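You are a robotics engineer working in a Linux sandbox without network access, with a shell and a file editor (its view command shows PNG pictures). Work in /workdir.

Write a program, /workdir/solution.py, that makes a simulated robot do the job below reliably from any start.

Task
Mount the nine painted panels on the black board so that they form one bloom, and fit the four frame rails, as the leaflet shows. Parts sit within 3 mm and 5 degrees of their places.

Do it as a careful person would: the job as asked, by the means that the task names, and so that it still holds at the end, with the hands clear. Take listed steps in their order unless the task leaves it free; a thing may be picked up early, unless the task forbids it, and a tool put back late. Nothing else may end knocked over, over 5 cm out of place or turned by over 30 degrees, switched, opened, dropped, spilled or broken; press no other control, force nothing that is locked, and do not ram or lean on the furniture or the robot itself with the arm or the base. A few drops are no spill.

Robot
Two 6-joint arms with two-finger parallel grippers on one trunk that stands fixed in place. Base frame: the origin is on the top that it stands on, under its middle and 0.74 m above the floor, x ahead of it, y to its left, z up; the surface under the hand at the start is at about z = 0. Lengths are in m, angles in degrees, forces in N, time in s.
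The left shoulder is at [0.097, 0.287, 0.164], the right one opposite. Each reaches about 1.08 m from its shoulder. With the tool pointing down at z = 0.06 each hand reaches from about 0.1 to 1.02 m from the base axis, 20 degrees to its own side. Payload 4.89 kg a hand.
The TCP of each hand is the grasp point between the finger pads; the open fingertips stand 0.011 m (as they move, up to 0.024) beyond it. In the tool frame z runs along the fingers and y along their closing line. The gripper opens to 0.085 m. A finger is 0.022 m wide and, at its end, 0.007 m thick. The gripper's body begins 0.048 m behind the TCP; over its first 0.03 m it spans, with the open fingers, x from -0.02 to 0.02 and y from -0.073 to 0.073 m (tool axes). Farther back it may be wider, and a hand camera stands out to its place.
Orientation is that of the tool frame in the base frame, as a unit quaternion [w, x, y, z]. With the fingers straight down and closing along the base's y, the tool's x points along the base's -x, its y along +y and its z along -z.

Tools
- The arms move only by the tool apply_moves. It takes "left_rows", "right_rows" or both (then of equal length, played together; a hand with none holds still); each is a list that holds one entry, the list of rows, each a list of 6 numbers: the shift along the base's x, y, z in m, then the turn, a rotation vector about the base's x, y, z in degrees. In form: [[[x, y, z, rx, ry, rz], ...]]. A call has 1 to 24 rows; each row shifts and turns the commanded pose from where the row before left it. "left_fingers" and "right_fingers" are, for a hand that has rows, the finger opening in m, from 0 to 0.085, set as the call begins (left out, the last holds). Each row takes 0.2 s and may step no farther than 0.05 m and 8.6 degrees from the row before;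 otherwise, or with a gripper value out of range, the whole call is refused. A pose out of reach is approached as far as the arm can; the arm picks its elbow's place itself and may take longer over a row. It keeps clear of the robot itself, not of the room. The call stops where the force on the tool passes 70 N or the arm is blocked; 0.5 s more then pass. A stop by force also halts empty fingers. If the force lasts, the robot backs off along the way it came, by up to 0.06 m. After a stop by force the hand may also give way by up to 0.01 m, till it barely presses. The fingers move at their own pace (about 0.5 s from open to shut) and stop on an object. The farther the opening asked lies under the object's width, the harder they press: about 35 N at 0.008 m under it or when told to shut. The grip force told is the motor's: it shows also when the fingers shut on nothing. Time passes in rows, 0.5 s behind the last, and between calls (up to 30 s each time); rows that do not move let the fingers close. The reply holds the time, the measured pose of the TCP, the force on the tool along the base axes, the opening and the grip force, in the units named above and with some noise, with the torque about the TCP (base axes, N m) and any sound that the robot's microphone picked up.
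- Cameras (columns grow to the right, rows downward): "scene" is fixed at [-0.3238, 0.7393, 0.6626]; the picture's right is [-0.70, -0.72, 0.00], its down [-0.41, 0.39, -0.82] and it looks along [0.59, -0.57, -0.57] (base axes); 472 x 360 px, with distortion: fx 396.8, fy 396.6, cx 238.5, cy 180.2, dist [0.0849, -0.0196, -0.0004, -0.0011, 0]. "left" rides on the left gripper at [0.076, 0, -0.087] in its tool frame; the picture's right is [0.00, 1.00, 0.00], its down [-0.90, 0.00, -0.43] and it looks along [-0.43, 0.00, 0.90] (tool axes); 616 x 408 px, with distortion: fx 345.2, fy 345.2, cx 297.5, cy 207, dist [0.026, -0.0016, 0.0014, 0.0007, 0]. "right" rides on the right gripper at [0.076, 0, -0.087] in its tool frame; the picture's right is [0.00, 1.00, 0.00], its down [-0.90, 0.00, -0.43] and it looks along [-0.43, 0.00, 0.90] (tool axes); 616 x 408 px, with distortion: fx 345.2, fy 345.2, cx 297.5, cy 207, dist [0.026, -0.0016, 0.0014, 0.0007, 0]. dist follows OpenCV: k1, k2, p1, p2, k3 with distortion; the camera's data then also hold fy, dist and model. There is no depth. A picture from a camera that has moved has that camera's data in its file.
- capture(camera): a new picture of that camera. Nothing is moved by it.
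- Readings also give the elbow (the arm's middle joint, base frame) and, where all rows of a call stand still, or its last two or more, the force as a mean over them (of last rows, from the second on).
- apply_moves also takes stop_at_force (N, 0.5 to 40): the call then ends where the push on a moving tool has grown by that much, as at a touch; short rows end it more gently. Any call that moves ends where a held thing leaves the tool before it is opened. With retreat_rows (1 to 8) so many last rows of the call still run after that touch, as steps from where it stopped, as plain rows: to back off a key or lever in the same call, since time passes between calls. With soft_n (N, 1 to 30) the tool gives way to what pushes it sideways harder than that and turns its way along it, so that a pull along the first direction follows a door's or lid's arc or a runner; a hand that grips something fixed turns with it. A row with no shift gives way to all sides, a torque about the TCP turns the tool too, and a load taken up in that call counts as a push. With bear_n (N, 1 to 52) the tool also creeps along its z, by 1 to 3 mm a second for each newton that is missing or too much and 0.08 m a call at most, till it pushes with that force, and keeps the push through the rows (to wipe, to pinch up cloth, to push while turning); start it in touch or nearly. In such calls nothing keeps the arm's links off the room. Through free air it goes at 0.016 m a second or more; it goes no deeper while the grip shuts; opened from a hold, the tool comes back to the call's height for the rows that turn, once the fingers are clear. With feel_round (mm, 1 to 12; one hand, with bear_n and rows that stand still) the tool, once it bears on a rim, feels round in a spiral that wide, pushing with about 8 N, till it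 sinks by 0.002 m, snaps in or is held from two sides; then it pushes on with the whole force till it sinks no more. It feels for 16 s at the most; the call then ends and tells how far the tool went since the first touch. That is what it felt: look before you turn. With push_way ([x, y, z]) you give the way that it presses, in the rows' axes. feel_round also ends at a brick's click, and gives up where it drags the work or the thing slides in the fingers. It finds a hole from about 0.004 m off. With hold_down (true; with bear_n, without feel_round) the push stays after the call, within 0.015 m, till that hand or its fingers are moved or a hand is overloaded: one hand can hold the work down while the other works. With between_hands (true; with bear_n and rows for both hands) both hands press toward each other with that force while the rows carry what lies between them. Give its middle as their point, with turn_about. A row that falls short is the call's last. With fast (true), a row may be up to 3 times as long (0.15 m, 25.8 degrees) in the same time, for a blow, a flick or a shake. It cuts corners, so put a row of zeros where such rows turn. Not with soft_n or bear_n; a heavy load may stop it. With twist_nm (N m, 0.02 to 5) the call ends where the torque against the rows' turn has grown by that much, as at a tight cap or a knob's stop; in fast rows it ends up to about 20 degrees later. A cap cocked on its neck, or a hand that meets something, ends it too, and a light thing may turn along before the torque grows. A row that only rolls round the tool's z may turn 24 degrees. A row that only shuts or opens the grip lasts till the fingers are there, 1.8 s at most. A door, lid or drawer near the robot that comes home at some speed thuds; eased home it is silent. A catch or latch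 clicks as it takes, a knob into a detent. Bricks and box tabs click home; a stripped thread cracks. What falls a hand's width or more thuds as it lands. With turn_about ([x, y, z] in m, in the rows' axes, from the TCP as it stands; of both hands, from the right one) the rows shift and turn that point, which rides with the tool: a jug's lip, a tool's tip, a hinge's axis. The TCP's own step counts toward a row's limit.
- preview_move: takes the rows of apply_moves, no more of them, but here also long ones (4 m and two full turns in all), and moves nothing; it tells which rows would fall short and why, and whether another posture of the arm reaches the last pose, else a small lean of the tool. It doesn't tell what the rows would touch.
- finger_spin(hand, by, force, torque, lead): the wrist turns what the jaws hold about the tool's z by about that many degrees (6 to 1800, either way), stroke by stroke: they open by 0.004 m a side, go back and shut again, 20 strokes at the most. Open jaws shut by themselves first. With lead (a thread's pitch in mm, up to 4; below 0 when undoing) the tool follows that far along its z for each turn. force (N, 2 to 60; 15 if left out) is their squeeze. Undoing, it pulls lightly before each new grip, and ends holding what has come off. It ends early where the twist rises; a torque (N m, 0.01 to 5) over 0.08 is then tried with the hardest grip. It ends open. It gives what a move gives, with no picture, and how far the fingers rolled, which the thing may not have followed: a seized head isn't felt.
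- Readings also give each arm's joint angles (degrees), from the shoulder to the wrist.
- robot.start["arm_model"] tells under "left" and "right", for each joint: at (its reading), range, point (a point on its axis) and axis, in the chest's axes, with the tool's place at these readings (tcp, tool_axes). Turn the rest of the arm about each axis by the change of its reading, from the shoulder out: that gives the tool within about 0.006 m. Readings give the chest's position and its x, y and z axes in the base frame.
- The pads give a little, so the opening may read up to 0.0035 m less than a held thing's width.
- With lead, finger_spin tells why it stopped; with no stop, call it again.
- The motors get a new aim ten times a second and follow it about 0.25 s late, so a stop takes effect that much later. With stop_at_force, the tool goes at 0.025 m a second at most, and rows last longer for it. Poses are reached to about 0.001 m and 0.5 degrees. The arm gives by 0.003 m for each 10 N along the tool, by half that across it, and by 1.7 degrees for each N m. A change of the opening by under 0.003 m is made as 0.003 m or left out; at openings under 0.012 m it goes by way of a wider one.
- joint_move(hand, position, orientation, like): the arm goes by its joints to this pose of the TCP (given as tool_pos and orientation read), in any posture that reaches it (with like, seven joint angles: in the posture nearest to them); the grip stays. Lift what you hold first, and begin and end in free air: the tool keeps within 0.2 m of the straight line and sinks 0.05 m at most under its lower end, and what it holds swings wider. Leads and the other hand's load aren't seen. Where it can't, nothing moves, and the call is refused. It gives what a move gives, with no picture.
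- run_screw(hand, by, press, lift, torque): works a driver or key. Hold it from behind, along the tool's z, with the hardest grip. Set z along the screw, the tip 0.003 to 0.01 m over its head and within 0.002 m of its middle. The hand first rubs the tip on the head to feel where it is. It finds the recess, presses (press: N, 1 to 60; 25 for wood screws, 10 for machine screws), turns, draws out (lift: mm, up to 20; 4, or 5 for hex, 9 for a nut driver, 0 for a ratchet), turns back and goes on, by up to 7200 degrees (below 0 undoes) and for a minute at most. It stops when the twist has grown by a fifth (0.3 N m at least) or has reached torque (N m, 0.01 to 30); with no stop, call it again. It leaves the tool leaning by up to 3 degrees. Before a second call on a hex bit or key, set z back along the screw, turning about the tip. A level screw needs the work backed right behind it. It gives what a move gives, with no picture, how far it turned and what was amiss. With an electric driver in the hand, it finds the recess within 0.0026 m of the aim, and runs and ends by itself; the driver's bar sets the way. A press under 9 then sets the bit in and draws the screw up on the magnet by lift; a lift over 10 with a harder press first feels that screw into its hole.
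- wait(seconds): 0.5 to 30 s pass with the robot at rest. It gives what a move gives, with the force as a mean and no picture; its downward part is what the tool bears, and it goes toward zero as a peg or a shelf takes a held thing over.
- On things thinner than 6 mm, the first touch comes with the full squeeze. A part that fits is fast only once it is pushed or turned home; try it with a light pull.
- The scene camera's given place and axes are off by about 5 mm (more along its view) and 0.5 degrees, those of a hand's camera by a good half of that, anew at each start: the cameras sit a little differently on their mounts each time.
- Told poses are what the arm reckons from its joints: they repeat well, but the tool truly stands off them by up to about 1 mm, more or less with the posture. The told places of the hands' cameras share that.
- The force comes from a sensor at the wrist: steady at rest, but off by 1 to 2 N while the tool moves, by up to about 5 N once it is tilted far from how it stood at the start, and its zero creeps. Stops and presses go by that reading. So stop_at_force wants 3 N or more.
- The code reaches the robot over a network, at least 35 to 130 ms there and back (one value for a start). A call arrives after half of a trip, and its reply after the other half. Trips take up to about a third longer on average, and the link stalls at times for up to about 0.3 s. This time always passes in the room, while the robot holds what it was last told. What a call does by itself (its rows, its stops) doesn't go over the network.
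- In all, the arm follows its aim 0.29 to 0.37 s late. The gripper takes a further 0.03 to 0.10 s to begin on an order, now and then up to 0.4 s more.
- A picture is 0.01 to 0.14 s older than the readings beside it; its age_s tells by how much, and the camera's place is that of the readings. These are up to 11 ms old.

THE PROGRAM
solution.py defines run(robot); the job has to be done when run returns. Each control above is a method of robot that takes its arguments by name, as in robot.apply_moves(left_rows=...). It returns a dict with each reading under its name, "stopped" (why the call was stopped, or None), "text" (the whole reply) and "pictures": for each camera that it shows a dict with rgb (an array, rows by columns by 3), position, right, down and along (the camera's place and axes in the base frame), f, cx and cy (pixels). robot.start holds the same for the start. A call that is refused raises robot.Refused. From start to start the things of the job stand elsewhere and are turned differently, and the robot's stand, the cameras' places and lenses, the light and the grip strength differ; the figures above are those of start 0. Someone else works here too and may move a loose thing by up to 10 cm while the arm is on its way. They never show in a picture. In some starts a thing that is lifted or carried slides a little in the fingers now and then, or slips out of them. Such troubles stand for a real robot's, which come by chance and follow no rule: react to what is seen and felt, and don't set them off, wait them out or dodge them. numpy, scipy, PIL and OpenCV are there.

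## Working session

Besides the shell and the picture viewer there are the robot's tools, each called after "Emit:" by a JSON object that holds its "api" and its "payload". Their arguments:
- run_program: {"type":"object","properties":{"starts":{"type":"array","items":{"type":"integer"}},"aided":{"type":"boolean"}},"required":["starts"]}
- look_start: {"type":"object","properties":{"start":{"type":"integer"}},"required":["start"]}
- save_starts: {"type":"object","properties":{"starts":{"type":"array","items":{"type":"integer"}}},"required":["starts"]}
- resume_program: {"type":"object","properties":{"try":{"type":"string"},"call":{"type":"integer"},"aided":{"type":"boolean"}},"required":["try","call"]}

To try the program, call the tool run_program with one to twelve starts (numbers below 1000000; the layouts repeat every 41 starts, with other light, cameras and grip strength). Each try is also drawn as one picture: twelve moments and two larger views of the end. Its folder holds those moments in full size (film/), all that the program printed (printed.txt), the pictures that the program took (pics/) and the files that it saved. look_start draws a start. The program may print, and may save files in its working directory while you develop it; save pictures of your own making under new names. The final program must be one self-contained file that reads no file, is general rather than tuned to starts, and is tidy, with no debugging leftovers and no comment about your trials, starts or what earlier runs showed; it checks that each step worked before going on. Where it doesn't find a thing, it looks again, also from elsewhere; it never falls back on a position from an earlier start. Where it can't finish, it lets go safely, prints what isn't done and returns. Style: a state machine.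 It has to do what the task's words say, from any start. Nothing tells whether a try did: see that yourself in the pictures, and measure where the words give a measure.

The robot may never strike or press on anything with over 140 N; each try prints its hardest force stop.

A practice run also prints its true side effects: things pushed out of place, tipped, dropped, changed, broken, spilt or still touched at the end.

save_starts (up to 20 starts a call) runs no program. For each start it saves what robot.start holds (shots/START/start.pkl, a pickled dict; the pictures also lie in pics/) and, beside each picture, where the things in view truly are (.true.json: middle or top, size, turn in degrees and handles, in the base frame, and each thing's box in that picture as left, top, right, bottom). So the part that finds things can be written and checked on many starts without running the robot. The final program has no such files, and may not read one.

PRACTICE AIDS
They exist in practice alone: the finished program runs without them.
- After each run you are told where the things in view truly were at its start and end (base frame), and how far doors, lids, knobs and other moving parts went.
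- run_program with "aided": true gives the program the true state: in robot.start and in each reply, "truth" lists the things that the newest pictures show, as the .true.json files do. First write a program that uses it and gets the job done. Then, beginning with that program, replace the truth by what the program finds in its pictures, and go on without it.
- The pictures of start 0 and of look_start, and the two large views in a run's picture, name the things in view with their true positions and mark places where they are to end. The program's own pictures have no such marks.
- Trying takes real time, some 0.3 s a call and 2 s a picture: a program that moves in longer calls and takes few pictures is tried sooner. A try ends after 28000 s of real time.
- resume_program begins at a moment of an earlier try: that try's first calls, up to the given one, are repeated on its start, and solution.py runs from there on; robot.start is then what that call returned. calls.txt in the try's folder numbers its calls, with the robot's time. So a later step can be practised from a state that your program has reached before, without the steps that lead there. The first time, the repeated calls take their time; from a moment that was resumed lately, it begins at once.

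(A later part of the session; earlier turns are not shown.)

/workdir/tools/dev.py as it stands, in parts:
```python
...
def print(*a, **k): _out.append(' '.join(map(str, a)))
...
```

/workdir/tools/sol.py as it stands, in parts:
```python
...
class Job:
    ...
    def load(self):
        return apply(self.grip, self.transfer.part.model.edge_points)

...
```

```bash
cd /workdir && cat src/f_motion.py src/d_arm.py
```

```text
# ---------------------------------------------------------------- moving and looking

PARK_BEARINGS = (5, 40, 75, 110)
ROOM, CLEARANCE = 0.004, 0.004          # to the robot itself, and to things, on the way
GIVE = 0.0003                           # how far the hand yields to a push of one newton


class Setback(Exception):
    """A step did not go as planned."""


def at_height(frame, height):
    return shifted(frame, (height - frame[2, 3]) * UP)


def plumb_legs(start, end):
    return [line(start, end)] if abs(end[2, 3] - start[2, 3]) > 0.001 else []


def is_clear(gaps, least):
    """Whether the gaps along a way are wide enough. They may be narrower if they widen away from its ends."""
    widest = np.minimum(np.maximum.accumulate(gaps), np.maximum.accumulate(gaps[::-1])[::-1])
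    return (gaps > np.minimum(least, widest - 0.002)).all()


def viewpoints(target, distances, slants, yaws):
    """Tool poses from which the hand camera looks at the target, at a slant from straight down."""
    distance, slant, yaw = grid(distances, slants, yaws).T
    tools = pose(turn=yaw[:, None] * UP) @ pose(turn=np.outer(25.5 - slant, (0, 1, 0))) @ POINTING_DOWN
    cameras = tools @ CAMERA_MOUNT
    return shifted(tools, target - distance[:, None] * cameras[:, :3, 2] - cameras[:, :3, 3]), slant


class Hands:
    """Moves the arms clear of each other and of the scene, and takes their pictures."""

    def __init__(self, robot, arms, scene):
        self.robot, self.arms, self.scene = robot, arms, scene
        self.viewed = []                # the tool poses of the pictures since a part was last taken

    def other(self, arm):
        return self.arms[arm is self.arms[0]]

    def parks(self, arm):
        return [arm.station(bearing, 0.29, 0.38) for bearing in PARK_BEARINGS]

    def read(self, reply):
        for arm in self.arms:
            arm.read(reply)

    def play(self, arm, rows, opening=None, **options):
        """Plays rows till one falls short; tells why they were stopped, if they were."""
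        if opening is not None:
            options[arm.name + "_fingers"] = float(np.clip(opening, 0, MAX_OPENING))
        for first in range(0, len(rows), 24):
            reply = self.robot.apply_moves(**{arm.name + "_rows": [rows[first:first + 24]]}, **options)
            self.read(reply)
            if reply["stopped"] or "out of reach" in reply["text"]:
                return reply["stopped"]
        return None

    def set_fingers(self, arm, opening):
        self.play(arm, [[0.0] * 6] * 4, opening)

    def rows_for(self, arm, legs, pace):
        """Rows along the legs of a path, with a pause at each corner and a rest at the end."""
        rows, start = [], arm.pose
        for leg in legs:
            leg = np.concatenate([line(a, b, PATH_STEP * 1.1) for a, b in zip([start, *leg], leg)])
            rows += rows_along(start, leg[::-pace][::-1]) + [[0.0] * 6]
            start = leg[-1]
        return rows + [[0.0] * 6]

    def follow(self, arm, legs, opening=None, pace=4):
        """Goes along the legs. An arm that has been leaning on something ends a little off, and goes on."""
        stopped = self.play(arm, self.rows_for(arm, legs, pace), opening)
        shift, turn = gap_between(arm.pose, legs[-1][-1])
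        if not stopped and (shift > 0.0015 or turn > 1) and shift < 0.02 and turn < 6:
            stopped = self.play(arm, self.rows_for(arm, [legs[-1][-1:]], pace))
            shift, turn = gap_between(arm.pose, legs[-1][-1])
        if stopped or shift > 0.004 or turn > 2:
            raise Setback(f"the {arm.name} arm did not get through: {stopped or 'out of reach'}")

    def move_straight(self, arm, target, opening=None):
        self.follow(arm, [line(arm.pose, target)], opening, 3)

    def feel_towards(self, arm, target, force, step=0.004):
        """Goes slowly in a line; tells whether something was met on the way."""
        return self.play(arm, rows_along(arm.pose, line(arm.pose, target, step)), stop_at_force=force) is not None

    def feel_round(self, arm):
        """Leans lightly on a part and feels round till it sinks into its seat. If it doesn't, the hand eases off."""
        if not self.play(arm, [[0.0] * 6] * 3, bear_n=8, push_way=[0, 0, -1], feel_round=3):
            self.play(arm, [[*(GIVE * arm.force), 0.0, 0.0, 0.0], [0.0] * 6])

    def in_reach(self, arm, legs):
        """The robot's own word on whether it can go along these legs."""
        share = 24 // len(legs)
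        tools = np.concatenate([leg[::-int(np.ceil(len(leg) / share))][::-1] for leg in legs])
        reply = self.robot.preview_move(**{arm.name + "_rows": [rows_along(arm.pose, tools)]})
        return "every row is in reach" in reply["text"]

    def routes(self, arm, start, end):
        """Ways of going up or down, across, and up or down again, each as a list of legs."""
        low, high = sorted((start[2, 3], end[2, 3]))
        levels = np.array([0.09, 0.16, 0.24, 0.33, 0.42])
        between, above = levels[(levels > low + 0.02) & (levels < high - 0.02)], levels[levels > high + 0.01]
        heights = [high, *between[::-1], *([low] if high > low + 0.02 else []), *above]
        bearing = np.mean([np.degrees(np.arctan2(*(tool[:2, 3] - arm.shoulder[:2])[::-1])) for tool in (start, end)])
        roll = arm.solve(np.array([start, end]))[0][:, 5].mean()
        for detour, height in itertools.product((False, True), heights):
            first, last = at_height(start, height), at_height(end, height)
            stops = [first, *([arm.station(arm.side * bearing, 0.42, height, arm.side * roll)] if detour else []), last]
            for curved in (False, True):
                across = [arm.leg(a, b, curved) for a, b in zip(stops, stops[1:])]
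                yield plumb_legs(start, first) + across + plumb_legs(last, end)

    def clear_routes(self, arm, start, end, other_tool, opening, load=None):
        """The ways that are clear. None ends near the other arm, but for its base and shoulder."""
        links, obstacles = self.other(arm).links(other_tool), self.scene.obstacles()
        if arm.room(end[None], links, opening)[0] < -0.03 or arm.gap_to(end[None], links[2:])[0] < ARMS_APART:
            return
        for legs in self.routes(arm, start, end):
            tools = np.concatenate([start[None], *legs])
            if (is_clear(arm.room(tools, links, opening), ROOM)
                    and is_clear(arm.clearance(tools, obstacles, opening, load), CLEARANCE)):
                yield legs

    def route(self, arm, start, end, other_tool, opening):
        return next(self.clear_routes(arm, start, end, other_tool, opening), None)

    def go(self, arm, target, opening=None, load=None):
        """Takes a clear way to a pose, if there is one that the robot can go; tells whether there was."""
        ways = self.clear_routes(arm, arm.pose, target, self.other(arm).pose, max(arm.opening, opening or 0), load)
        for legs in itertools.islice(ways, 5):
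            if self.in_reach(arm, legs):
                self.follow(arm, legs, opening, 4 if load is None else 3)
                return True
        return False

    def parks_for(self, arm, tools, opening):
        """Poses at which the other arm can stay or park, so that this one gets through the tool poses."""
        other = self.other(arm)
        stops = [arm.pose, *tools]
        parks = [other.pose] + self.parks(other)
        gaps = np.array([arm.gap_to(np.array(tools), other.links(park)).min() for park in parks])
        for park in (parks[index] for index in np.argsort(-np.minimum(gaps, 0.035).round(2), kind="stable")):
            if all(self.route(arm, a, b, park, opening) for a, b in zip(stops, stops[1:])):
                if park is other.pose or self.route(other, other.pose, park, arm.pose, other.opening):
                    yield park

    def has_way(self, arm, tools, opening):
        return next(self.parks_for(arm, tools, opening), None) is not None

    def make_way(self, arm, tools, opening):
        other = self.other(arm)
        return any(park is other.pose or self.go(other, park) for park in self.parks_for(arm, tools, opening))

    def travel(self, arm, target, opening=None, load=None):
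        if not self.go(arm, target, opening, load):
            self.make_way(arm, [target], max(arm.opening, opening or 0))
            if not self.go(arm, target, opening, load):
                raise Setback(f"no clear way for the {arm.name} arm")

    def park(self, arm):
        self.travel(arm, self.parks(arm)[0], MAX_OPENING)

    def look(self, arm):
        self.read(self.robot.wait(seconds=0.5))
        links = np.concatenate([arm.links()[:4], self.other(arm).links(), POST])
        radii = 0.8 * np.r_[LINK_RADII[:4], LINK_RADII, POST_RADII]
        view = View(self.robot.capture(camera=arm.name)["pictures"][arm.name], arm, links, radii)
        self.viewed.append(arm.pose)
        table = view.table_colour()
        if table is not None:
            arm.balance = TABLE_RGB / table
        view.balance = np.float32(arm.balance)
        return view

    def free_viewpoints(self, arm, target, distances, slants):
        """Reachable tool poses with a clear sight of the target, and their slants."""
        tools, slants = viewpoints(target, distances, slants, np.arange(-180.0, 180, 30))
        eyes = (tools @ CAMERA_MOUNT)[:, :3, 3]
        sights = np.stack([eyes, np.broadcast_to(target, eyes.shape)], 1)[:, None]
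        free = (segment_distances(sights, arm.solve(tools)[1][:, :4])[:, 0] > LINK_RADII[:4]).all(1)
        free &= (arm.room(tools) > 0.015) & (arm.clearance(tools, self.scene.obstacles(), MAX_OPENING) > 0.02)
        other = self.other(arm)
        free &= np.max([arm.gap_to(tools, other.links(park)) for park in self.parks(other)], 0) > 0.03
        for solid in self.scene.leaflet.solids():
            free &= ~solid.hides(eyes, target)
        return tools[free], slants[free]

    def go_and_look(self, options):
        """The picture from the first of the (arm, tool pose) options that can be reached."""
        for arm, tool in options[:8]:
            if self.make_way(arm, [tool], MAX_OPENING) and arm.room(tool[None], self.other(arm).links())[0] > 0:
                if self.go(arm, tool, MAX_OPENING):
                    return self.look(arm)
        return None

    def look_at(self, target, distance, lengthwise=None):
        """A picture of a place, if possible from elsewhere than the last ones. A long thing is seen from its side."""
        options, earlier = [], np.array(self.viewed[-40:]).reshape(-1, 4, 4)
        slants = (0.0, 12.0, 25.5) if lengthwise is None else (25.5, 36.0)
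        for arm in self.arms:
            for tool, slant in zip(*self.free_viewpoints(arm, target, distance * np.array([1, 1.2]), slants)):
                shift, turn = gap_between(arm.pose, tool)
                cost = slant / 25 + shift / 0.5 + turn / 200 + 4 * norm(tool[:3, 3] - target) / distance
                cost += 8 * (arm.board is None)
                if lengthwise is not None:
                    cost += 10 * (1 - abs(tool[:3, 1] @ lengthwise))
                if len(earlier):
                    shifts, turns = gap_between(earlier, tool)
                    cost += 3 * np.exp(-shifts / 0.08 - turns / 90).sum()
                options.append((cost, arm, tool))
        return self.go_and_look([option[1:] for option in sorted(options, key=lambda option: option[0])])

    def calibrate(self, arm):
        """Finds how the hand camera truly sits, and where the board is for this arm, from views of the board."""
        board = self.scene.board
        spots = apply(board.frame, grid((-0.04, 0.04), (-0.05, 0.05), (BOARD_TOP,)))
        found = [self.free_viewpoints(arm, spot, (0.2, 0.27), (10.0, 25.5, 38.0)) for spot in spots]
        tools, slants = (np.concatenate(column) for column in zip(*found))
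        measured = []
        for tool in in_touring_order(arm, varied(tools, np.abs(slants - 25.5) / 40, 6)):
            view = self.go_and_look([(arm, tool)])
            if view is not None:
                others = self.scene.solids(board)
                frame, score = refine(view, board.model, board.frame, leeway_for(board.model, 0.004, 0.001), others)
                if score > STILL_THERE:
                    frame = polish(view, board.model, frame, leeway_for(board.model, 0.002, 0.002), others)
                    measured.append((view, measure_edges(view, board.model, frame, 2.0, others)))
        if len(measured) < 3:
            return []

        def misfit(steps):
            frame = nudged(board.frame, steps[6:])
            return np.concatenate([edge_misfit(view, nudged(view.frame, steps[:6]), frame, edges)
                                   for view, edges in measured])

        steps = solve_robustly(misfit, np.array([0.003] * 3 + [0.35] * 3 + [0.005, 0.005, 0, 0, 0, 1]))
        arm.mount, arm.board = nudged(arm.mount, steps[:6]), nudged(board.frame, steps[6:])
        self.scene.set_board(arm.board)
        return [view for view, _ in measured]


def varied(tools, costs, count):
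    """So many of the poses, cheap and unlike one another in place and turn."""
    traits = np.c_[tools[:, :3, 3] / 0.08, tools[:, :3, 0]]
    chosen, novelty = [], np.full(len(tools), 9.0)
    for _ in range(min(count, len(tools))):
        chosen.append((novelty - costs).argmax())
        novelty = np.minimum(novelty, norm(traits - traits[chosen[-1]]))
    return tools[chosen]


def in_touring_order(arm, tools):
    return tools[np.argsort(arm.solve(tools)[0][:, 5])] if len(tools) else tools


# ---------------------------------------------------------------- the arms

POINTING_DOWN = pose(turn=(0, 180, 0))
CAMERA_MOUNT = pose((0.076, 0, -0.087)) @ pose(turn=(0, -25.5, 0)) @ pose(turn=(0, 0, 90))
MAX_OPENING = 0.085
UPPER_ARM, FOREARM, WRIST_LINK, TOOL_LENGTH, SIDE_OFFSET = 0.425, 0.392, 0.1, 0.242, 0.134
JOINT_LOW = np.array([-165, -90, 12, -60, 15, -170])
JOINT_HIGH = np.array([165, 107, 161, 265, 165, 170])
# Capsules: base, shoulder, upper arm, elbow, forearm, two wrist links, gripper, knuckles, camera, fingers.
LINK_RADII = np.array([0.095, 0.09, 0.047, 0.064, 0.052, 0.044, 0.07, 0.044, 0.022, 0.016, 0.014])
FIRST_HAND_LINK = 5
ARMS_APART = 0.02                   # what the robot keeps between its arms
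PATH_STEP, PATH_TURN = 0.01, 1.85   # between the poses of a planned path; a row covers up to four
POST = np.array([[[0, 0, 0], [0, 0, 0.07]], [[-0.07, 0, 0.09], [0.04, 0, 0.09]], [[0, 0, 0.1], [-0.19, 0, 0.7]]])
POST_RADII = np.array([0.045, 0.02, 0.03])
POST_SOLID = Solid.around(np.vstack([circle(0.057, z, 16) for z in (0, 0.11)]))
BASE_SOLID = Solid.around(np.vstack([circle(0.109, z, 16) for z in (0.03, 0.2)]))       # what the first joint sweeps


def tip_reach(opening):
    """How far the fingertips stand beyond the TCP; they swing out as they close."""
    return np.sqrt(0.05715 ** 2 - (opening / 2 - 0.0052) ** 2) - 0.0325


def hand_balls(opening):
    """The fingers, knuckles, body and camera as balls in the tool frame: middles and radii."""
    tip, inner = tip_reach(opening), opening / 2
    groups = [(grid((-0.0075, 0, 0.0075), (-inner - 0.0035, inner + 0.0035), (tip - 0.0035, tip - 0.011)), 0.0036),
              (grid((-0.004, 0.004), (-inner - 0.0097, inner + 0.0097), (tip - 0.0098, tip - 0.016)), 0.0038),
              (grid((-0.005, 0.005), (-inner - 0.0075, inner + 0.0075), (tip - 0.022, tip - 0.032)), 0.007),
              (grid((0,), (-inner - 0.012, inner + 0.012), (tip - 0.046,)), 0.014),
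              (grid((0,), (-0.035 - inner * 0.45, 0, 0.035 + inner * 0.45), (-0.05, -0.075)), 0.021),
              (grid((0,), (0,), (-0.1, -0.14, -0.18)), 0.045),
              (grid((-0.05,), (0,), (-0.11,)), 0.025),
              (grid((0.08,), (0,), (-0.095,)), 0.024)]
    return np.vstack([g for g, _ in groups]), np.concatenate([np.full(len(g), r) for g, r in groups])


class Arm:
    """One arm: its kinematics, its state as last read, and what the calibration found."""

    def __init__(self, name, start):
        self.name = name
        self.side = 1 if name == "left" else -1
        self.shoulder = np.array(start["arm_model"][name]["point"][0]) + start["chest position"]
        self.base = BASE_SOLID.at(pose(self.shoulder * [1, 1, 0]))
        self.read(start)
        self.mount = inverse(self.pose) @ camera_pose(start["pictures"][name])      # refined by calibration
        self.board = None               # the board's pose as this arm measures it
        self.balance = np.ones(3)       # the camera's white balance

    def read(self, reply):
        self.pose = pose(reply[self.name + "_tool_pos"])
        self.pose[:3, :3] = Rotation.from_quat(np.roll(reply[self.name + "_orientation"], -1)).as_matrix()
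        self.opening = reply[self.name + "_width"]
        self.force = np.array(reply[self.name + "_contact_force"])
        self.torque = np.array(reply[self.name + "_ft_torque"])

    def wrist_frame(self, places, fingers):
        """Heading of the arm's plane, its two level axes, and the direction of the wrist link."""
        reach = places - TOOL_LENGTH * fingers - self.shoulder
        radius = np.maximum(norm(reach[:, :2]), SIDE_OFFSET + 1e-6)
        heading = np.arctan2(reach[:, 1], reach[:, 0]) + self.side * np.arcsin(SIDE_OFFSET / radius)
        outward = np.c_[np.cos(heading), np.sin(heading), np.zeros(len(heading))]
        across = np.cross(UP, outward)
        return heading, outward, across, unit(np.cross(fingers, across))

    def solve(self, tools, opening=MAX_OPENING):
        """Joint angles and link capsules for a stack of tool poses."""
        places, closing, fingers = tools[:, :3, 3], tools[:, :3, 1], tools[:, :3, 2]
        heading, outward, across, link = self.wrist_frame(places, fingers)
        wrist = places - TOOL_LENGTH * fingers
        hinge = wrist - WRIST_LINK * link
        out, up = dot(hinge - self.shoulder, outward), hinge[:, 2] - self.shoulder[2]
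        bend = np.arccos(np.clip((out ** 2 + up ** 2 - UPPER_ARM ** 2 - FOREARM ** 2)
                                 / (2 * UPPER_ARM * FOREARM), -1, 1))
        lift = np.arctan2(out, up) - np.arctan2(FOREARM * np.sin(bend), UPPER_ARM + FOREARM * np.cos(bend))
        ahead = -tools[:, :3, 0]
        joints = np.degrees(np.c_[-self.side * heading, lift, bend,
                                  lift + bend + np.arctan2(link[:, 2], dot(link, outward)),
                                  np.arccos(np.clip(-self.side * dot(fingers, across), -1, 1)),
                                  self.side * np.arctan2(dot(ahead, np.cross(link, fingers)), dot(ahead, link))])
        shoulder = np.broadcast_to(self.shoulder, places.shape)
        elbow = shoulder + UPPER_ARM * (np.sin(lift)[:, None] * outward + np.cos(lift)[:, None] * UP)
        inward = -self.side * across
        knuckles, camera = places - 0.06 * fingers, (tools @ CAMERA_MOUNT)[:, :3, 3]
        ends = [(shoulder * [1, 1, 0], shoulder), (shoulder, shoulder + 0.142 * inward),
                (shoulder + 0.138 * inward, elbow + 0.138 * inward), (elbow, elbow + 0.138 * inward),
                (elbow, hinge - SIDE_OFFSET * inward), (hinge - SIDE_OFFSET * inward, hinge),
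                (hinge + 0.008 * link, wrist), (wrist - 0.024 * fingers, places - 0.08 * fingers),
                (knuckles - 0.05 * closing, knuckles + 0.05 * closing), (camera, camera),
                (places - opening / 2 * closing, places + opening / 2 * closing)]
        return joints, np.array(ends).transpose(2, 0, 1, 3)

    def links(self, tool=None):
        return self.solve((self.pose if tool is None else tool)[None])[1][0]

    def room(self, tools, other_links=None, opening=MAX_OPENING):
        """For each tool pose, the gap to the robot itself; -1 where a joint is out of range."""
        joints, links = self.solve(tools, opening)
        hand = slice(FIRST_HAND_LINK, None)
        pairs = [(hand, links[:, :3], LINK_RADII[:3]), (slice(1, None), POST, POST_RADII)]
        if other_links is not None:
            pairs.append((slice(1, None), other_links, LINK_RADII + ARMS_APART))
        gaps = [(segment_distances(links[:, mine], theirs) - LINK_RADII[mine, None] - radii).min((1, 2))
                for mine, theirs, radii in pairs]
        in_range = ((joints > JOINT_LOW) & (joints < JOINT_HIGH)).all(1)
        return np.where(in_range, np.min(gaps, 0), -1.0)

    def gap_to(self, tools, other_links):
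        """For each tool pose, the gap to the other arm, or to its last links."""
        radii = LINK_RADII[:, None] + LINK_RADII[-len(other_links):]
        return (segment_distances(self.solve(tools)[1], other_links) - radii).min((1, 2))

    def clearance(self, tools, solids, opening, load=None):
        """For each tool pose, the gap from the hand, wrist and load (points in the tool frame) to the solids."""
        middles, radii = hand_balls(opening)
        if load is not None:
            middles, radii = np.vstack([middles, load]), np.r_[radii, np.zeros(len(load))]
        wrist = self.solve(tools)[1][:, 4:8].reshape(len(tools), -1, 3)
        points = np.concatenate([apply(tools, middles), wrist], 1)
        radii = np.r_[radii, np.full(wrist.shape[1], 0.058)]
        gaps = np.full(len(tools), 1.0)
        low, high = points.min((0, 1)) - 0.1, points.max((0, 1)) + 0.1
        for solid in solids:
            if (solid.corners.max(0) > low).all() and (solid.corners.min(0) < high).all():
                gaps = np.minimum(gaps, (solid.distance(points) - radii).min(1))
        return gaps

    def leg(self, start, end, curved=False):
        """Tool poses along a line, or an arc round the base; the wrist rolls within its range."""
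        rolls = self.solve(np.array([start, end]))[0][:, 5]
        offsets = np.array([start[:3, 3], end[:3, 3]]) - self.shoulder
        radii, bearings = norm(offsets[:, :2]), np.arctan2(offsets[:, 1], offsets[:, 0])

        def along(count):
            share = np.linspace(0, 1, count + 1)[:, None]
            blend = lambda a, b: a + share * (b - a)
            places = blend(*offsets)
            if curved:
                places[:, :2] = blend(*radii) * np.c_[np.cos(blend(*bearings)), np.sin(blend(*bearings))]
            places += self.shoulder
            fingers = unit(blend(start[:3, 2], end[:3, 2]))
            link = self.wrist_frame(places, fingers)[3]
            roll = np.radians(self.side * blend(*rolls))
            back = -(np.cos(roll) * link + np.sin(roll) * np.cross(link, fingers))
            tools = pose(places)
            tools[:, :3, :3] = np.stack([back, np.cross(fingers, back), fingers], -1)
            return tools

        rough = along(12)
        shifts, turns = gap_between(rough[:-1], rough[1:])
        return along(max(1, int(np.ceil(12 * max(shifts.max() / PATH_STEP, turns.max() / PATH_TURN)))))[1:]

    def station(self, bearing, radius, height, roll=0.0):
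        """Tool pose that points down at a place given round the arm's base; bearings count outward."""
        bearing = np.radians(self.side * bearing)
        place = self.shoulder * [1, 1, 0] + [radius * np.cos(bearing), radius * np.sin(bearing), height]
        heading = np.degrees(self.wrist_frame(place[None], -UP[None])[0][0])
        return flat_pose(*place, heading + roll) @ POINTING_DOWN


def line(start, end, step=PATH_STEP):
    """Tool poses along a straight line with the shortest turn."""
    shift, turn = end[:3, 3] - start[:3, 3], turn_between(start, end)
    count = max(1, int(np.ceil(max(norm(shift) / step, norm(turn) / (PATH_TURN + 0.2)))))
    share = np.arange(1, count + 1)[:, None] / count
    tools = pose(turn=share * turn) @ start
    tools[:, :3, 3] = start[:3, 3] + share * shift
    return tools


def rows_along(start, tools):
    before = np.concatenate([start[None], tools[:-1]])
    return np.c_[tools[:, :3, 3] - before[:, :3, 3], turn_between(before, tools)].tolist()


def camera_pose(picture):
    frame = pose(picture["position"])
    frame[:3, :3] = Rotation.from_matrix(np.c_[picture["right"], picture["down"], picture["along"]]).as_matrix()
    return frame
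```

```bash
cd /workdir && sed -n '535,550p' runs/046_start777/calls.txt | cut -c1-330; grep -n "def handover" -A42 src/g_grasps.py
```

```text
535 898.7 s apply_moves
536 904.2 s apply_moves
537 908.9 s apply_moves
538 909.0 s preview_move
539 914.7 s apply_moves
540 918.6 s apply_moves
541 920.0 s apply_moves
542 923.5 s apply_moves
543 925.3 s apply_moves
544 927.0 s apply_moves
545 928.1 s apply_moves
546 933.2 s apply_moves
547 934.8 s apply_moves
548 936.5 s apply_moves
549 936.8 s preview_move
550 942.3 s apply_moves
310:    def handover(self, part, grasps):
311-        """A transfer that holds a rail out, half rolled, for the other hand to take it from the side; with its cost."""
312-        (picks, costs), best = self.picks(part, grasps_of(part.model)), (None, np.inf)
313-        roll, obstacles = grasps[0].roll, self.scene.obstacles(part)
314-        grasps = [grasp for grasp in grasps if grasp.roll is roll and abs(grasp.tool[0, 2]) < 0.01]
315-        for spot in itertools.islice(self.spots(part, np.array([0.35, 0, 0])), 200 if picks else 0):
316-            frame = spot @ pose(HANDOVER_HEIGHT * UP, turn_between(np.eye(4), roll) / 2)
317-            key, cost = self.cheapest(frame, costs)
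318-            if cost < best[1]:
319-                giver, held = key[0], frame @ key[1].tool
320-                taker, tools = self.hands.other(giver), frame @ np.array([grasp.tool for grasp in grasps])
321-                hovers = shifted(tools, HANDOVER_HOVER * way_back(tools))
322-                totals = cost + self.ranked(taker, grasps, (frame, spot @ roll))
323-                totals += sum(tightness(taker.room(each, giver.links(held), 0.04) - 0.008) for each in (tools, hovers))
324-                totals += tightness(taker.clearance(tools, obstacles, 0.04) - 0.008)
325-                totals += tightness(giver.clearance(held[None], obstacles, 0.04) - 0.008)
326-                park, hover = self.hands.parks(taker)[0], hovers[totals.argmin()]
327-                if totals.min() < best[1] and self.hands.route(taker, park, hover, held, MAX_OPENING):
328-                    then = Transfer(taker, part, grasps[totals.argmin()], None, spot @ roll)
329-                    best = Transfer(giver, part, key[1], picks[key], frame, then=then), totals.min()
330-        return best
331-
332-    def stops(self, transfer):
333-        """The tool poses at which the part is taken and set down, and those at which the hand hovers before."""
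334-        goal = transfer.goal if transfer.seat is None else self.scene.board.frame @ transfer.goal
335-        tools = np.array([transfer.part.frame, goal]) @ transfer.grasp.tool
336-        return tools, shifted(tools, HOVER * np.array([way_back(tools[0]), UP]))
337-
338-    def plan(self, part, seat):
339-        """The best next transfer to which there is a clear way, or None."""
340-        self.cut_off = []
341-        for _ in range(12):
342-            transfer = self.best_transfer(part, seat)
343-            if transfer is None:
344-                break
345-            tools, hovers = self.stops(transfer)
346-            if self.hands.has_way(transfer.arm, hovers, transfer.pick.opening):
347-                self.tried.append((transfer.arm, tools[0]))
348-                return transfer
349-            gets_to_part = self.hands.has_way(transfer.arm, hovers[:1], transfer.pick.opening)
350-            self.cut_off.append((transfer.arm, tools[int(gets_to_part)]))
351-        return None
352-
```

```bash
cd /workdir && ls runs/046_start777 && sed -n 1,60p tools/dev.py | cut -c1-200
```

```text
calls.txt
film
film.png
log.pkl
pics
printed.txt
solution.py
trace.txt


# ================= dev wrapper
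import pickle, time as _time, traceback, functools
np.set_printoptions(precision=3, suppress=True, linewidth=170)
def mm(v): return np.round(np.asarray(v) * 1000, 1)
import builtins as _b
_out = []
def print(*a, **k): _out.append(' '.join(map(str, a)))
class Rec:
    def __init__(s, robot):
        s._r = robot; s.Refused = robot.Refused; s.start = robot.start; s.log = []; s.n = 0; s.truth = None; s.t = 0
    def __getattr__(s, name):
        def call(**kw):
            s.n += 1
            if s.n > 1500: raise KeyboardInterrupt
            r = getattr(s._r, name)(**kw)
            e = {k: v for k, v in r.items() if k != 'pictures'}
            if r.get('pictures'):
                e['pictures'] = {c: {k: (cv2.imencode('.png', np.asarray(v))[1] if k == 'rgb' else v) for k, v in p.items()} for c, p in r['pictures'].items()}
            if name == 'capture': s.truth = r.get('truth')
            s.t = r.get('time', s.t)
            s.log.append((name, kw, e))
            if name == 'preview_move' and 'every row is in reach' not in r['text']: print('   PREVIEW', s.n, r['text'][:260])
            if r.get('stopped') and 'changed by as much' not in r['stopped'] and 'it sank' not in r['stopped']: print('   STOP', s.n, r['stopped'][:160])
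            return r
        return call
def _true(job, part, frame):
    if not job.robot.truth: return ''
    kind = 'painted panel' if part.model.patterned else part.model.name.replace(' rail', ' frame rail')
    ts = [t for t in job.robot.truth if t['name'] == kind and (not part.model.patterned or np.allclose(t['size'][1::-1], 2 * part.model.kind.half[:2], atol=6e-4))]
    if not ts: return 'notruth'
    t = min(ts, key=lambda t: norm(t['centre'] - frame[:3, 3])); R = part.model.turn_range
    return f"err {((frame[:3,3]-t['centre'])*1000).round(1)} {(yaw_of(frame)-t['yaw']-(90 if part.model.patterned else 0)+R/2)%R-R/2:.1f} tilt {tilt_of(frame):.1f}/{t['tilt']}"
def _nm(m): return m.name + ('' if m is m.kind else f' TIPPED{m.kind.tipped.index(m)}')
def _trace(name):
    f = getattr(Job, name)
    @functools.wraps(f)
    def g(s):
        n0, c0 = s.robot.n, _time.process_time(); g0 = s.grip
        nxt = f(s); T = s.transfer; info = ''
        if name in ('find_board', 'calibrate', 'survey', 'seek'):
            info = 'missing ' + ','.join(t.model.name for t in [s.scene.board, s.scene.leaflet, s.scene.clock] + s.scene.parts if t.missing)
        if name == 'seek' and not s.part.missing: info += f' | {_nm(s.part.model)} {s.part.frame[:3,3]} yaw {yaw_of(s.part.frame):.0f} ' + _true(s, s.part, s.part.frame)
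        if name in ('survey', 'seek'): info += ' | ' + ' '.join(p.model.name[0] + str([round(x) for x in p.evidence.values()]) for p in s.scene.loose() if not p.model.patterned)
        if name == 'find_board' and s.robot.truth and not s.scene.leaflet.missing: info += ' leaflet ' + str([mm(s.scene.leaflet.frame[:2,3] - t['centre'][:2]) for t in s.robot.truth if t['name'] == '
        if name == 'calibrate': info += ''.join(f"\n      {a.name} {(inverse(CAMERA_MOUNT)@a.mount)[:3,3]*1000} {turn_between(np.eye(4),inverse(CAMERA_MOUNT)@a.mount)} " + ('none' if a.board is None e
        if name == 'choose' and s.seat: info = f"{s.seat.name} try {s.seat.tries}"
        if name == 'plan' and T: info = f"{T.arm.name} {_nm(T.part.model)} at {T.part.frame[:3,3]} w {T.grasp.width:.3f} tilt {np.degrees(np.arccos(-T.grasp.tool[2,2])):.0f} cost {T.grasp.cost:.1f} op
        if name == 'approach': info = _true(s, T.part, T.part.frame)
        if name == 'verify': info = s.seat.name + ' ' + _true(s, s.part, s.part.frame) + ' ' + getattr(s, 'dbg', '')
        if name in ('insert', 'work_in'): info = f'dz {mm(T.arm.pose[2,3]-s.aim[2,3])} calls {s.robot.n-n0} F {T.arm.force}'
        if name == 'grasp': info = f"w {T.arm.opening:.4f} F {T.arm.force}"
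        if name in ('align', 'check_entry') and g0 is not None:
            info = (f"B {mm(s.scene.board.frame[:2,3]-T.arm.board[:2,3])} {yaw_of(s.scene.board.frame)-yaw_of(T.arm.board):.2f} " if name == 'align' and T.arm.board is not None else '') + f"slid {mm(s
        s.dbg = ''
        if name not in ('lift', 'carry', 'release', 'rise') or nxt == s.recover: print(f"{n0:4d} {s.robot.t:5.0f}s cpu{_time.process_time()-c0:4.1f} {name}>{nxt and nxt.__name__} {info}")
        return nxt
    setattr(Job, name, g)
for _n in [n for n, f in vars(Job).items() if callable(f) and f.__code__.co_argcount == 1 and n not in ('run', 'goal_frame', 'holds', 'load', 'check_hold', 'held_grasp', 'measure_grip', 'stands_high')
```

```bash
cd /workdir && python3 - <<'E'
import pickle, numpy as np
np.set_printoptions(precision=3,suppress=True)
L=pickle.load(open('runs/046_start777/log.pkl','rb'))
log=L if isinstance(L,list) else L[1] if isinstance(L,tuple) else L['log']
for i in range(539,548):
    n,kw,e=log[i]
    d={k:(np.array(v[0]).sum(0) if k.endswith('rows') else v) for k,v in kw.items()}
    print(i+1,n,d)
    print('    ',e.get('text','')[:300].replace('\n',' | '))
    if 'left_tool_pos' in e: print('    L',e['left_tool_pos'],e['left_joint angles'],e['left_contact_force'],'R',e['right_tool_pos'],e['right_contact_force'])
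E
```

```text
540 apply_moves {'right_rows': array([  0.01 ,   0.132,  -0.237,  10.077, -31.022,  36.861]), 'right_fingers': 0.044}
     time: 918.6 | left_tool_pos: [0.3042, 0.2036, 0.0928] | left_orientation: [0.001, 0.0, 0.923, -0.384] | left_contact_force: [0.5, 1.5, 0.7] | left_mean force: [0.55, 1.57, 0.77] | left_ft_torque: [-0.03, 0.1, 0.0] | left_width: 0.0219 | left_grasp_force: 31.6 | left_joint angles: [-22.3, -26.7, 0.0, 155.3, 107.8, 4
    L [0.3042, 0.2036, 0.0928] [-22.3, -26.7, 0.0, 155.3, 107.8, 49.0, -30.3] [0.5, 1.5, 0.7] R [0.3917, 0.1269, 0.144] [-2.4, -1.6, -0.2]
541 apply_moves {'right_rows': array([ 0.001, -0.001,  0.   ,  0.274, -0.171,  0.134])}
     time: 920.0 | left_tool_pos: [0.3042, 0.2036, 0.0928] | left_orientation: [0.001, 0.001, 0.923, -0.384] | left_contact_force: [0.4, 1.5, 0.7] | left_mean force: [0.56, 1.63, 0.69] | left_ft_torque: [-0.02, 0.1, -0.01] | left_width: 0.0219 | left_grasp_force: 31.0 | left_joint angles: [-22.3, -26.6, 0.0, 155.3, 107.
    L [0.3042, 0.2036, 0.0928] [-22.3, -26.6, 0.0, 155.3, 107.8, 49.0, -30.3] [0.4, 1.5, 0.7] R [0.3932, 0.1253, 0.1441] [-2.5, -1.1, 0.5]
542 apply_moves {'right_rows': array([-0.   ,  0.05 , -0.05 , -0.087,  0.004, -0.29 ]), 'stop_at_force': 7}
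     time: 923.5 | left_tool_pos: [0.3042, 0.2036, 0.0928] | left_orientation: [0.001, 0.001, 0.923, -0.384] | left_contact_force: [0.5, 1.6, 0.5] | left_ft_torque: [-0.05, 0.11, -0.02] | left_width: 0.0219 | left_grasp_force: 31.1 | left_joint angles: [-22.3, -26.7, 0.0, 155.3, 107.8, 49.0, -30.3] | left_elbow: [-0.114
    L [0.3042, 0.2036, 0.0928] [-22.3, -26.7, 0.0, 155.3, 107.8, 49.0, -30.3] [0.5, 1.6, 0.5] R [0.3931, 0.1759, 0.0938] [-2.0, -1.2, -0.1]
543 apply_moves {'right_rows': array([0., 0., 0., 0., 0., 0.]), 'right_fingers': 0.006999999999999999}
     time: 925.3 | left_tool_pos: [0.3042, 0.2037, 0.0928] | left_orientation: [0.001, 0.0, 0.923, -0.384] | left_contact_force: [1.0, 2.5, 0.0] | left_mean force: [0.65, 1.86, 0.71] | left_ft_torque: [-0.23, 0.16, 0.18] | left_width: 0.0219 | left_grasp_force: 30.9 | left_joint angles: [-22.3, -26.7, 0.0, 155.3, 107.8,
    L [0.3042, 0.2037, 0.0928] [-22.3, -26.7, 0.0, 155.3, 107.8, 49.0, -30.2] [1.0, 2.5, 0.0] R [0.393, 0.1758, 0.0938] [-2.8, -2.1, 0.6]
544 apply_moves {'left_rows': array([0., 0., 0., 0., 0., 0.]), 'left_fingers': 0.041999999999999996}
     time: 927.0 | left_tool_pos: [0.3042, 0.2037, 0.0928] | left_orientation: [0.001, 0.0, 0.923, -0.384] | left_contact_force: [0.1, 1.4, 1.3] | left_mean force: [0.47, 1.65, 1.35] | left_ft_torque: [-0.02, 0.05, 0.02] | left_width: 0.042 | left_grasp_force: 0.0 | left_joint angles: [-22.3, -26.6, 0.0, 155.3, 107.8, 4
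    L [0.3042, 0.2037, 0.0928] [-22.3, -26.6, 0.0, 155.3, 107.8, 49.0, -30.2] [0.1, 1.4, 1.3] R [0.3931, 0.176, 0.0936] [-1.8, -1.1, 0.0]
545 apply_moves {'left_rows': array([-0.   ,  0.075,  0.075,  0.   ,  0.   ,  0.   ])}
     time: 928.1 | left_tool_pos: [0.3043, 0.2265, 0.1151] | left_orientation: [0.001, 0.0, 0.923, -0.384] | left_contact_force: [0.4, 1.2, 0.9] | left_ft_torque: [-0.02, 0.06, -0.02] | left_width: 0.042 | left_grasp_force: 0.0 | left_joint angles: [-28.0, -31.9, 0.0, 152.0, 94.9, 51.2, -37.1] | left_elbow: [-0.135, 0.3
    L [0.3043, 0.2265, 0.1151] [-28.0, -31.9, 0.0, 152.0, 94.9, 51.2, -37.1] [0.4, 1.2, 0.9] R [0.3931, 0.176, 0.0936] [-2.0, -1.1, 0.1]
546 apply_moves {'right_rows': array([ 0.   ,  0.   , -0.064,  0.   ,  0.   ,  0.   ]), 'stop_at_force': 12}
     time: 933.2 | left_tool_pos: [0.3043, 0.2265, 0.1151] | left_orientation: [0.001, 0.0, 0.923, -0.384] | left_contact_force: [0.6, 1.4, 0.8] | left_ft_torque: [-0.08, 0.06, -0.02] | left_width: 0.042 | left_grasp_force: 0.1 | left_joint angles: [-28.0, -31.8, 0.0, 152.0, 94.9, 51.2, -37.1] | left_elbow: [-0.135, 0.3
    L [0.3043, 0.2265, 0.1151] [-28.0, -31.8, 0.0, 152.0, 94.9, 51.2, -37.1] [0.6, 1.4, 0.8] R [0.3931, 0.176, 0.0309] [-2.0, -0.6, 3.5]
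547 apply_moves {'right_rows': array([0., 0., 0., 0., 0., 0.]), 'right_fingers': 0.0225}
     time: 934.8 | left_tool_pos: [0.3043, 0.2265, 0.1152] | left_orientation: [0.001, 0.0, 0.923, -0.384] | left_contact_force: [0.7, 1.1, 0.9] | left_mean force: [0.6, 1.36, 0.84] | left_ft_torque: [-0.03, 0.08, -0.04] | left_width: 0.042 | left_grasp_force: 0.1 | left_joint angles: [-28.0, -31.8, 0.0, 152.0, 94.9, 51
    L [0.3043, 0.2265, 0.1152] [-28.0, -31.8, 0.0, 152.0, 94.9, 51.2, -37.1] [0.7, 1.1, 0.9] R [0.3931, 0.1761, 0.0311] [-2.1, -0.9, 3.5]
548 apply_moves {'right_rows': array([0.   , 0.   , 0.074, 0.   , 0.   , 0.   ])}
     time: 936.5 | left_tool_pos: [0.3043, 0.2265, 0.1151] | left_orientation: [0.001, 0.0, 0.923, -0.384] | left_contact_force: [0.6, 1.5, 1.1] | left_mean force: [0.6, 1.39, 0.81] | left_ft_torque: [-0.05, 0.08, -0.02] | left_width: 0.042 | left_grasp_force: 0.0 | left_joint angles: [-28.0, -31.8, 0.0, 152.0, 94.9, 51
    L [0.3043, 0.2265, 0.1151] [-28.0, -31.8, 0.0, 152.0, 94.9, 51.2, -37.1] [0.6, 1.5, 1.1] R [0.393, 0.1758, 0.104] [-2.2, -1.5, -0.8]
```

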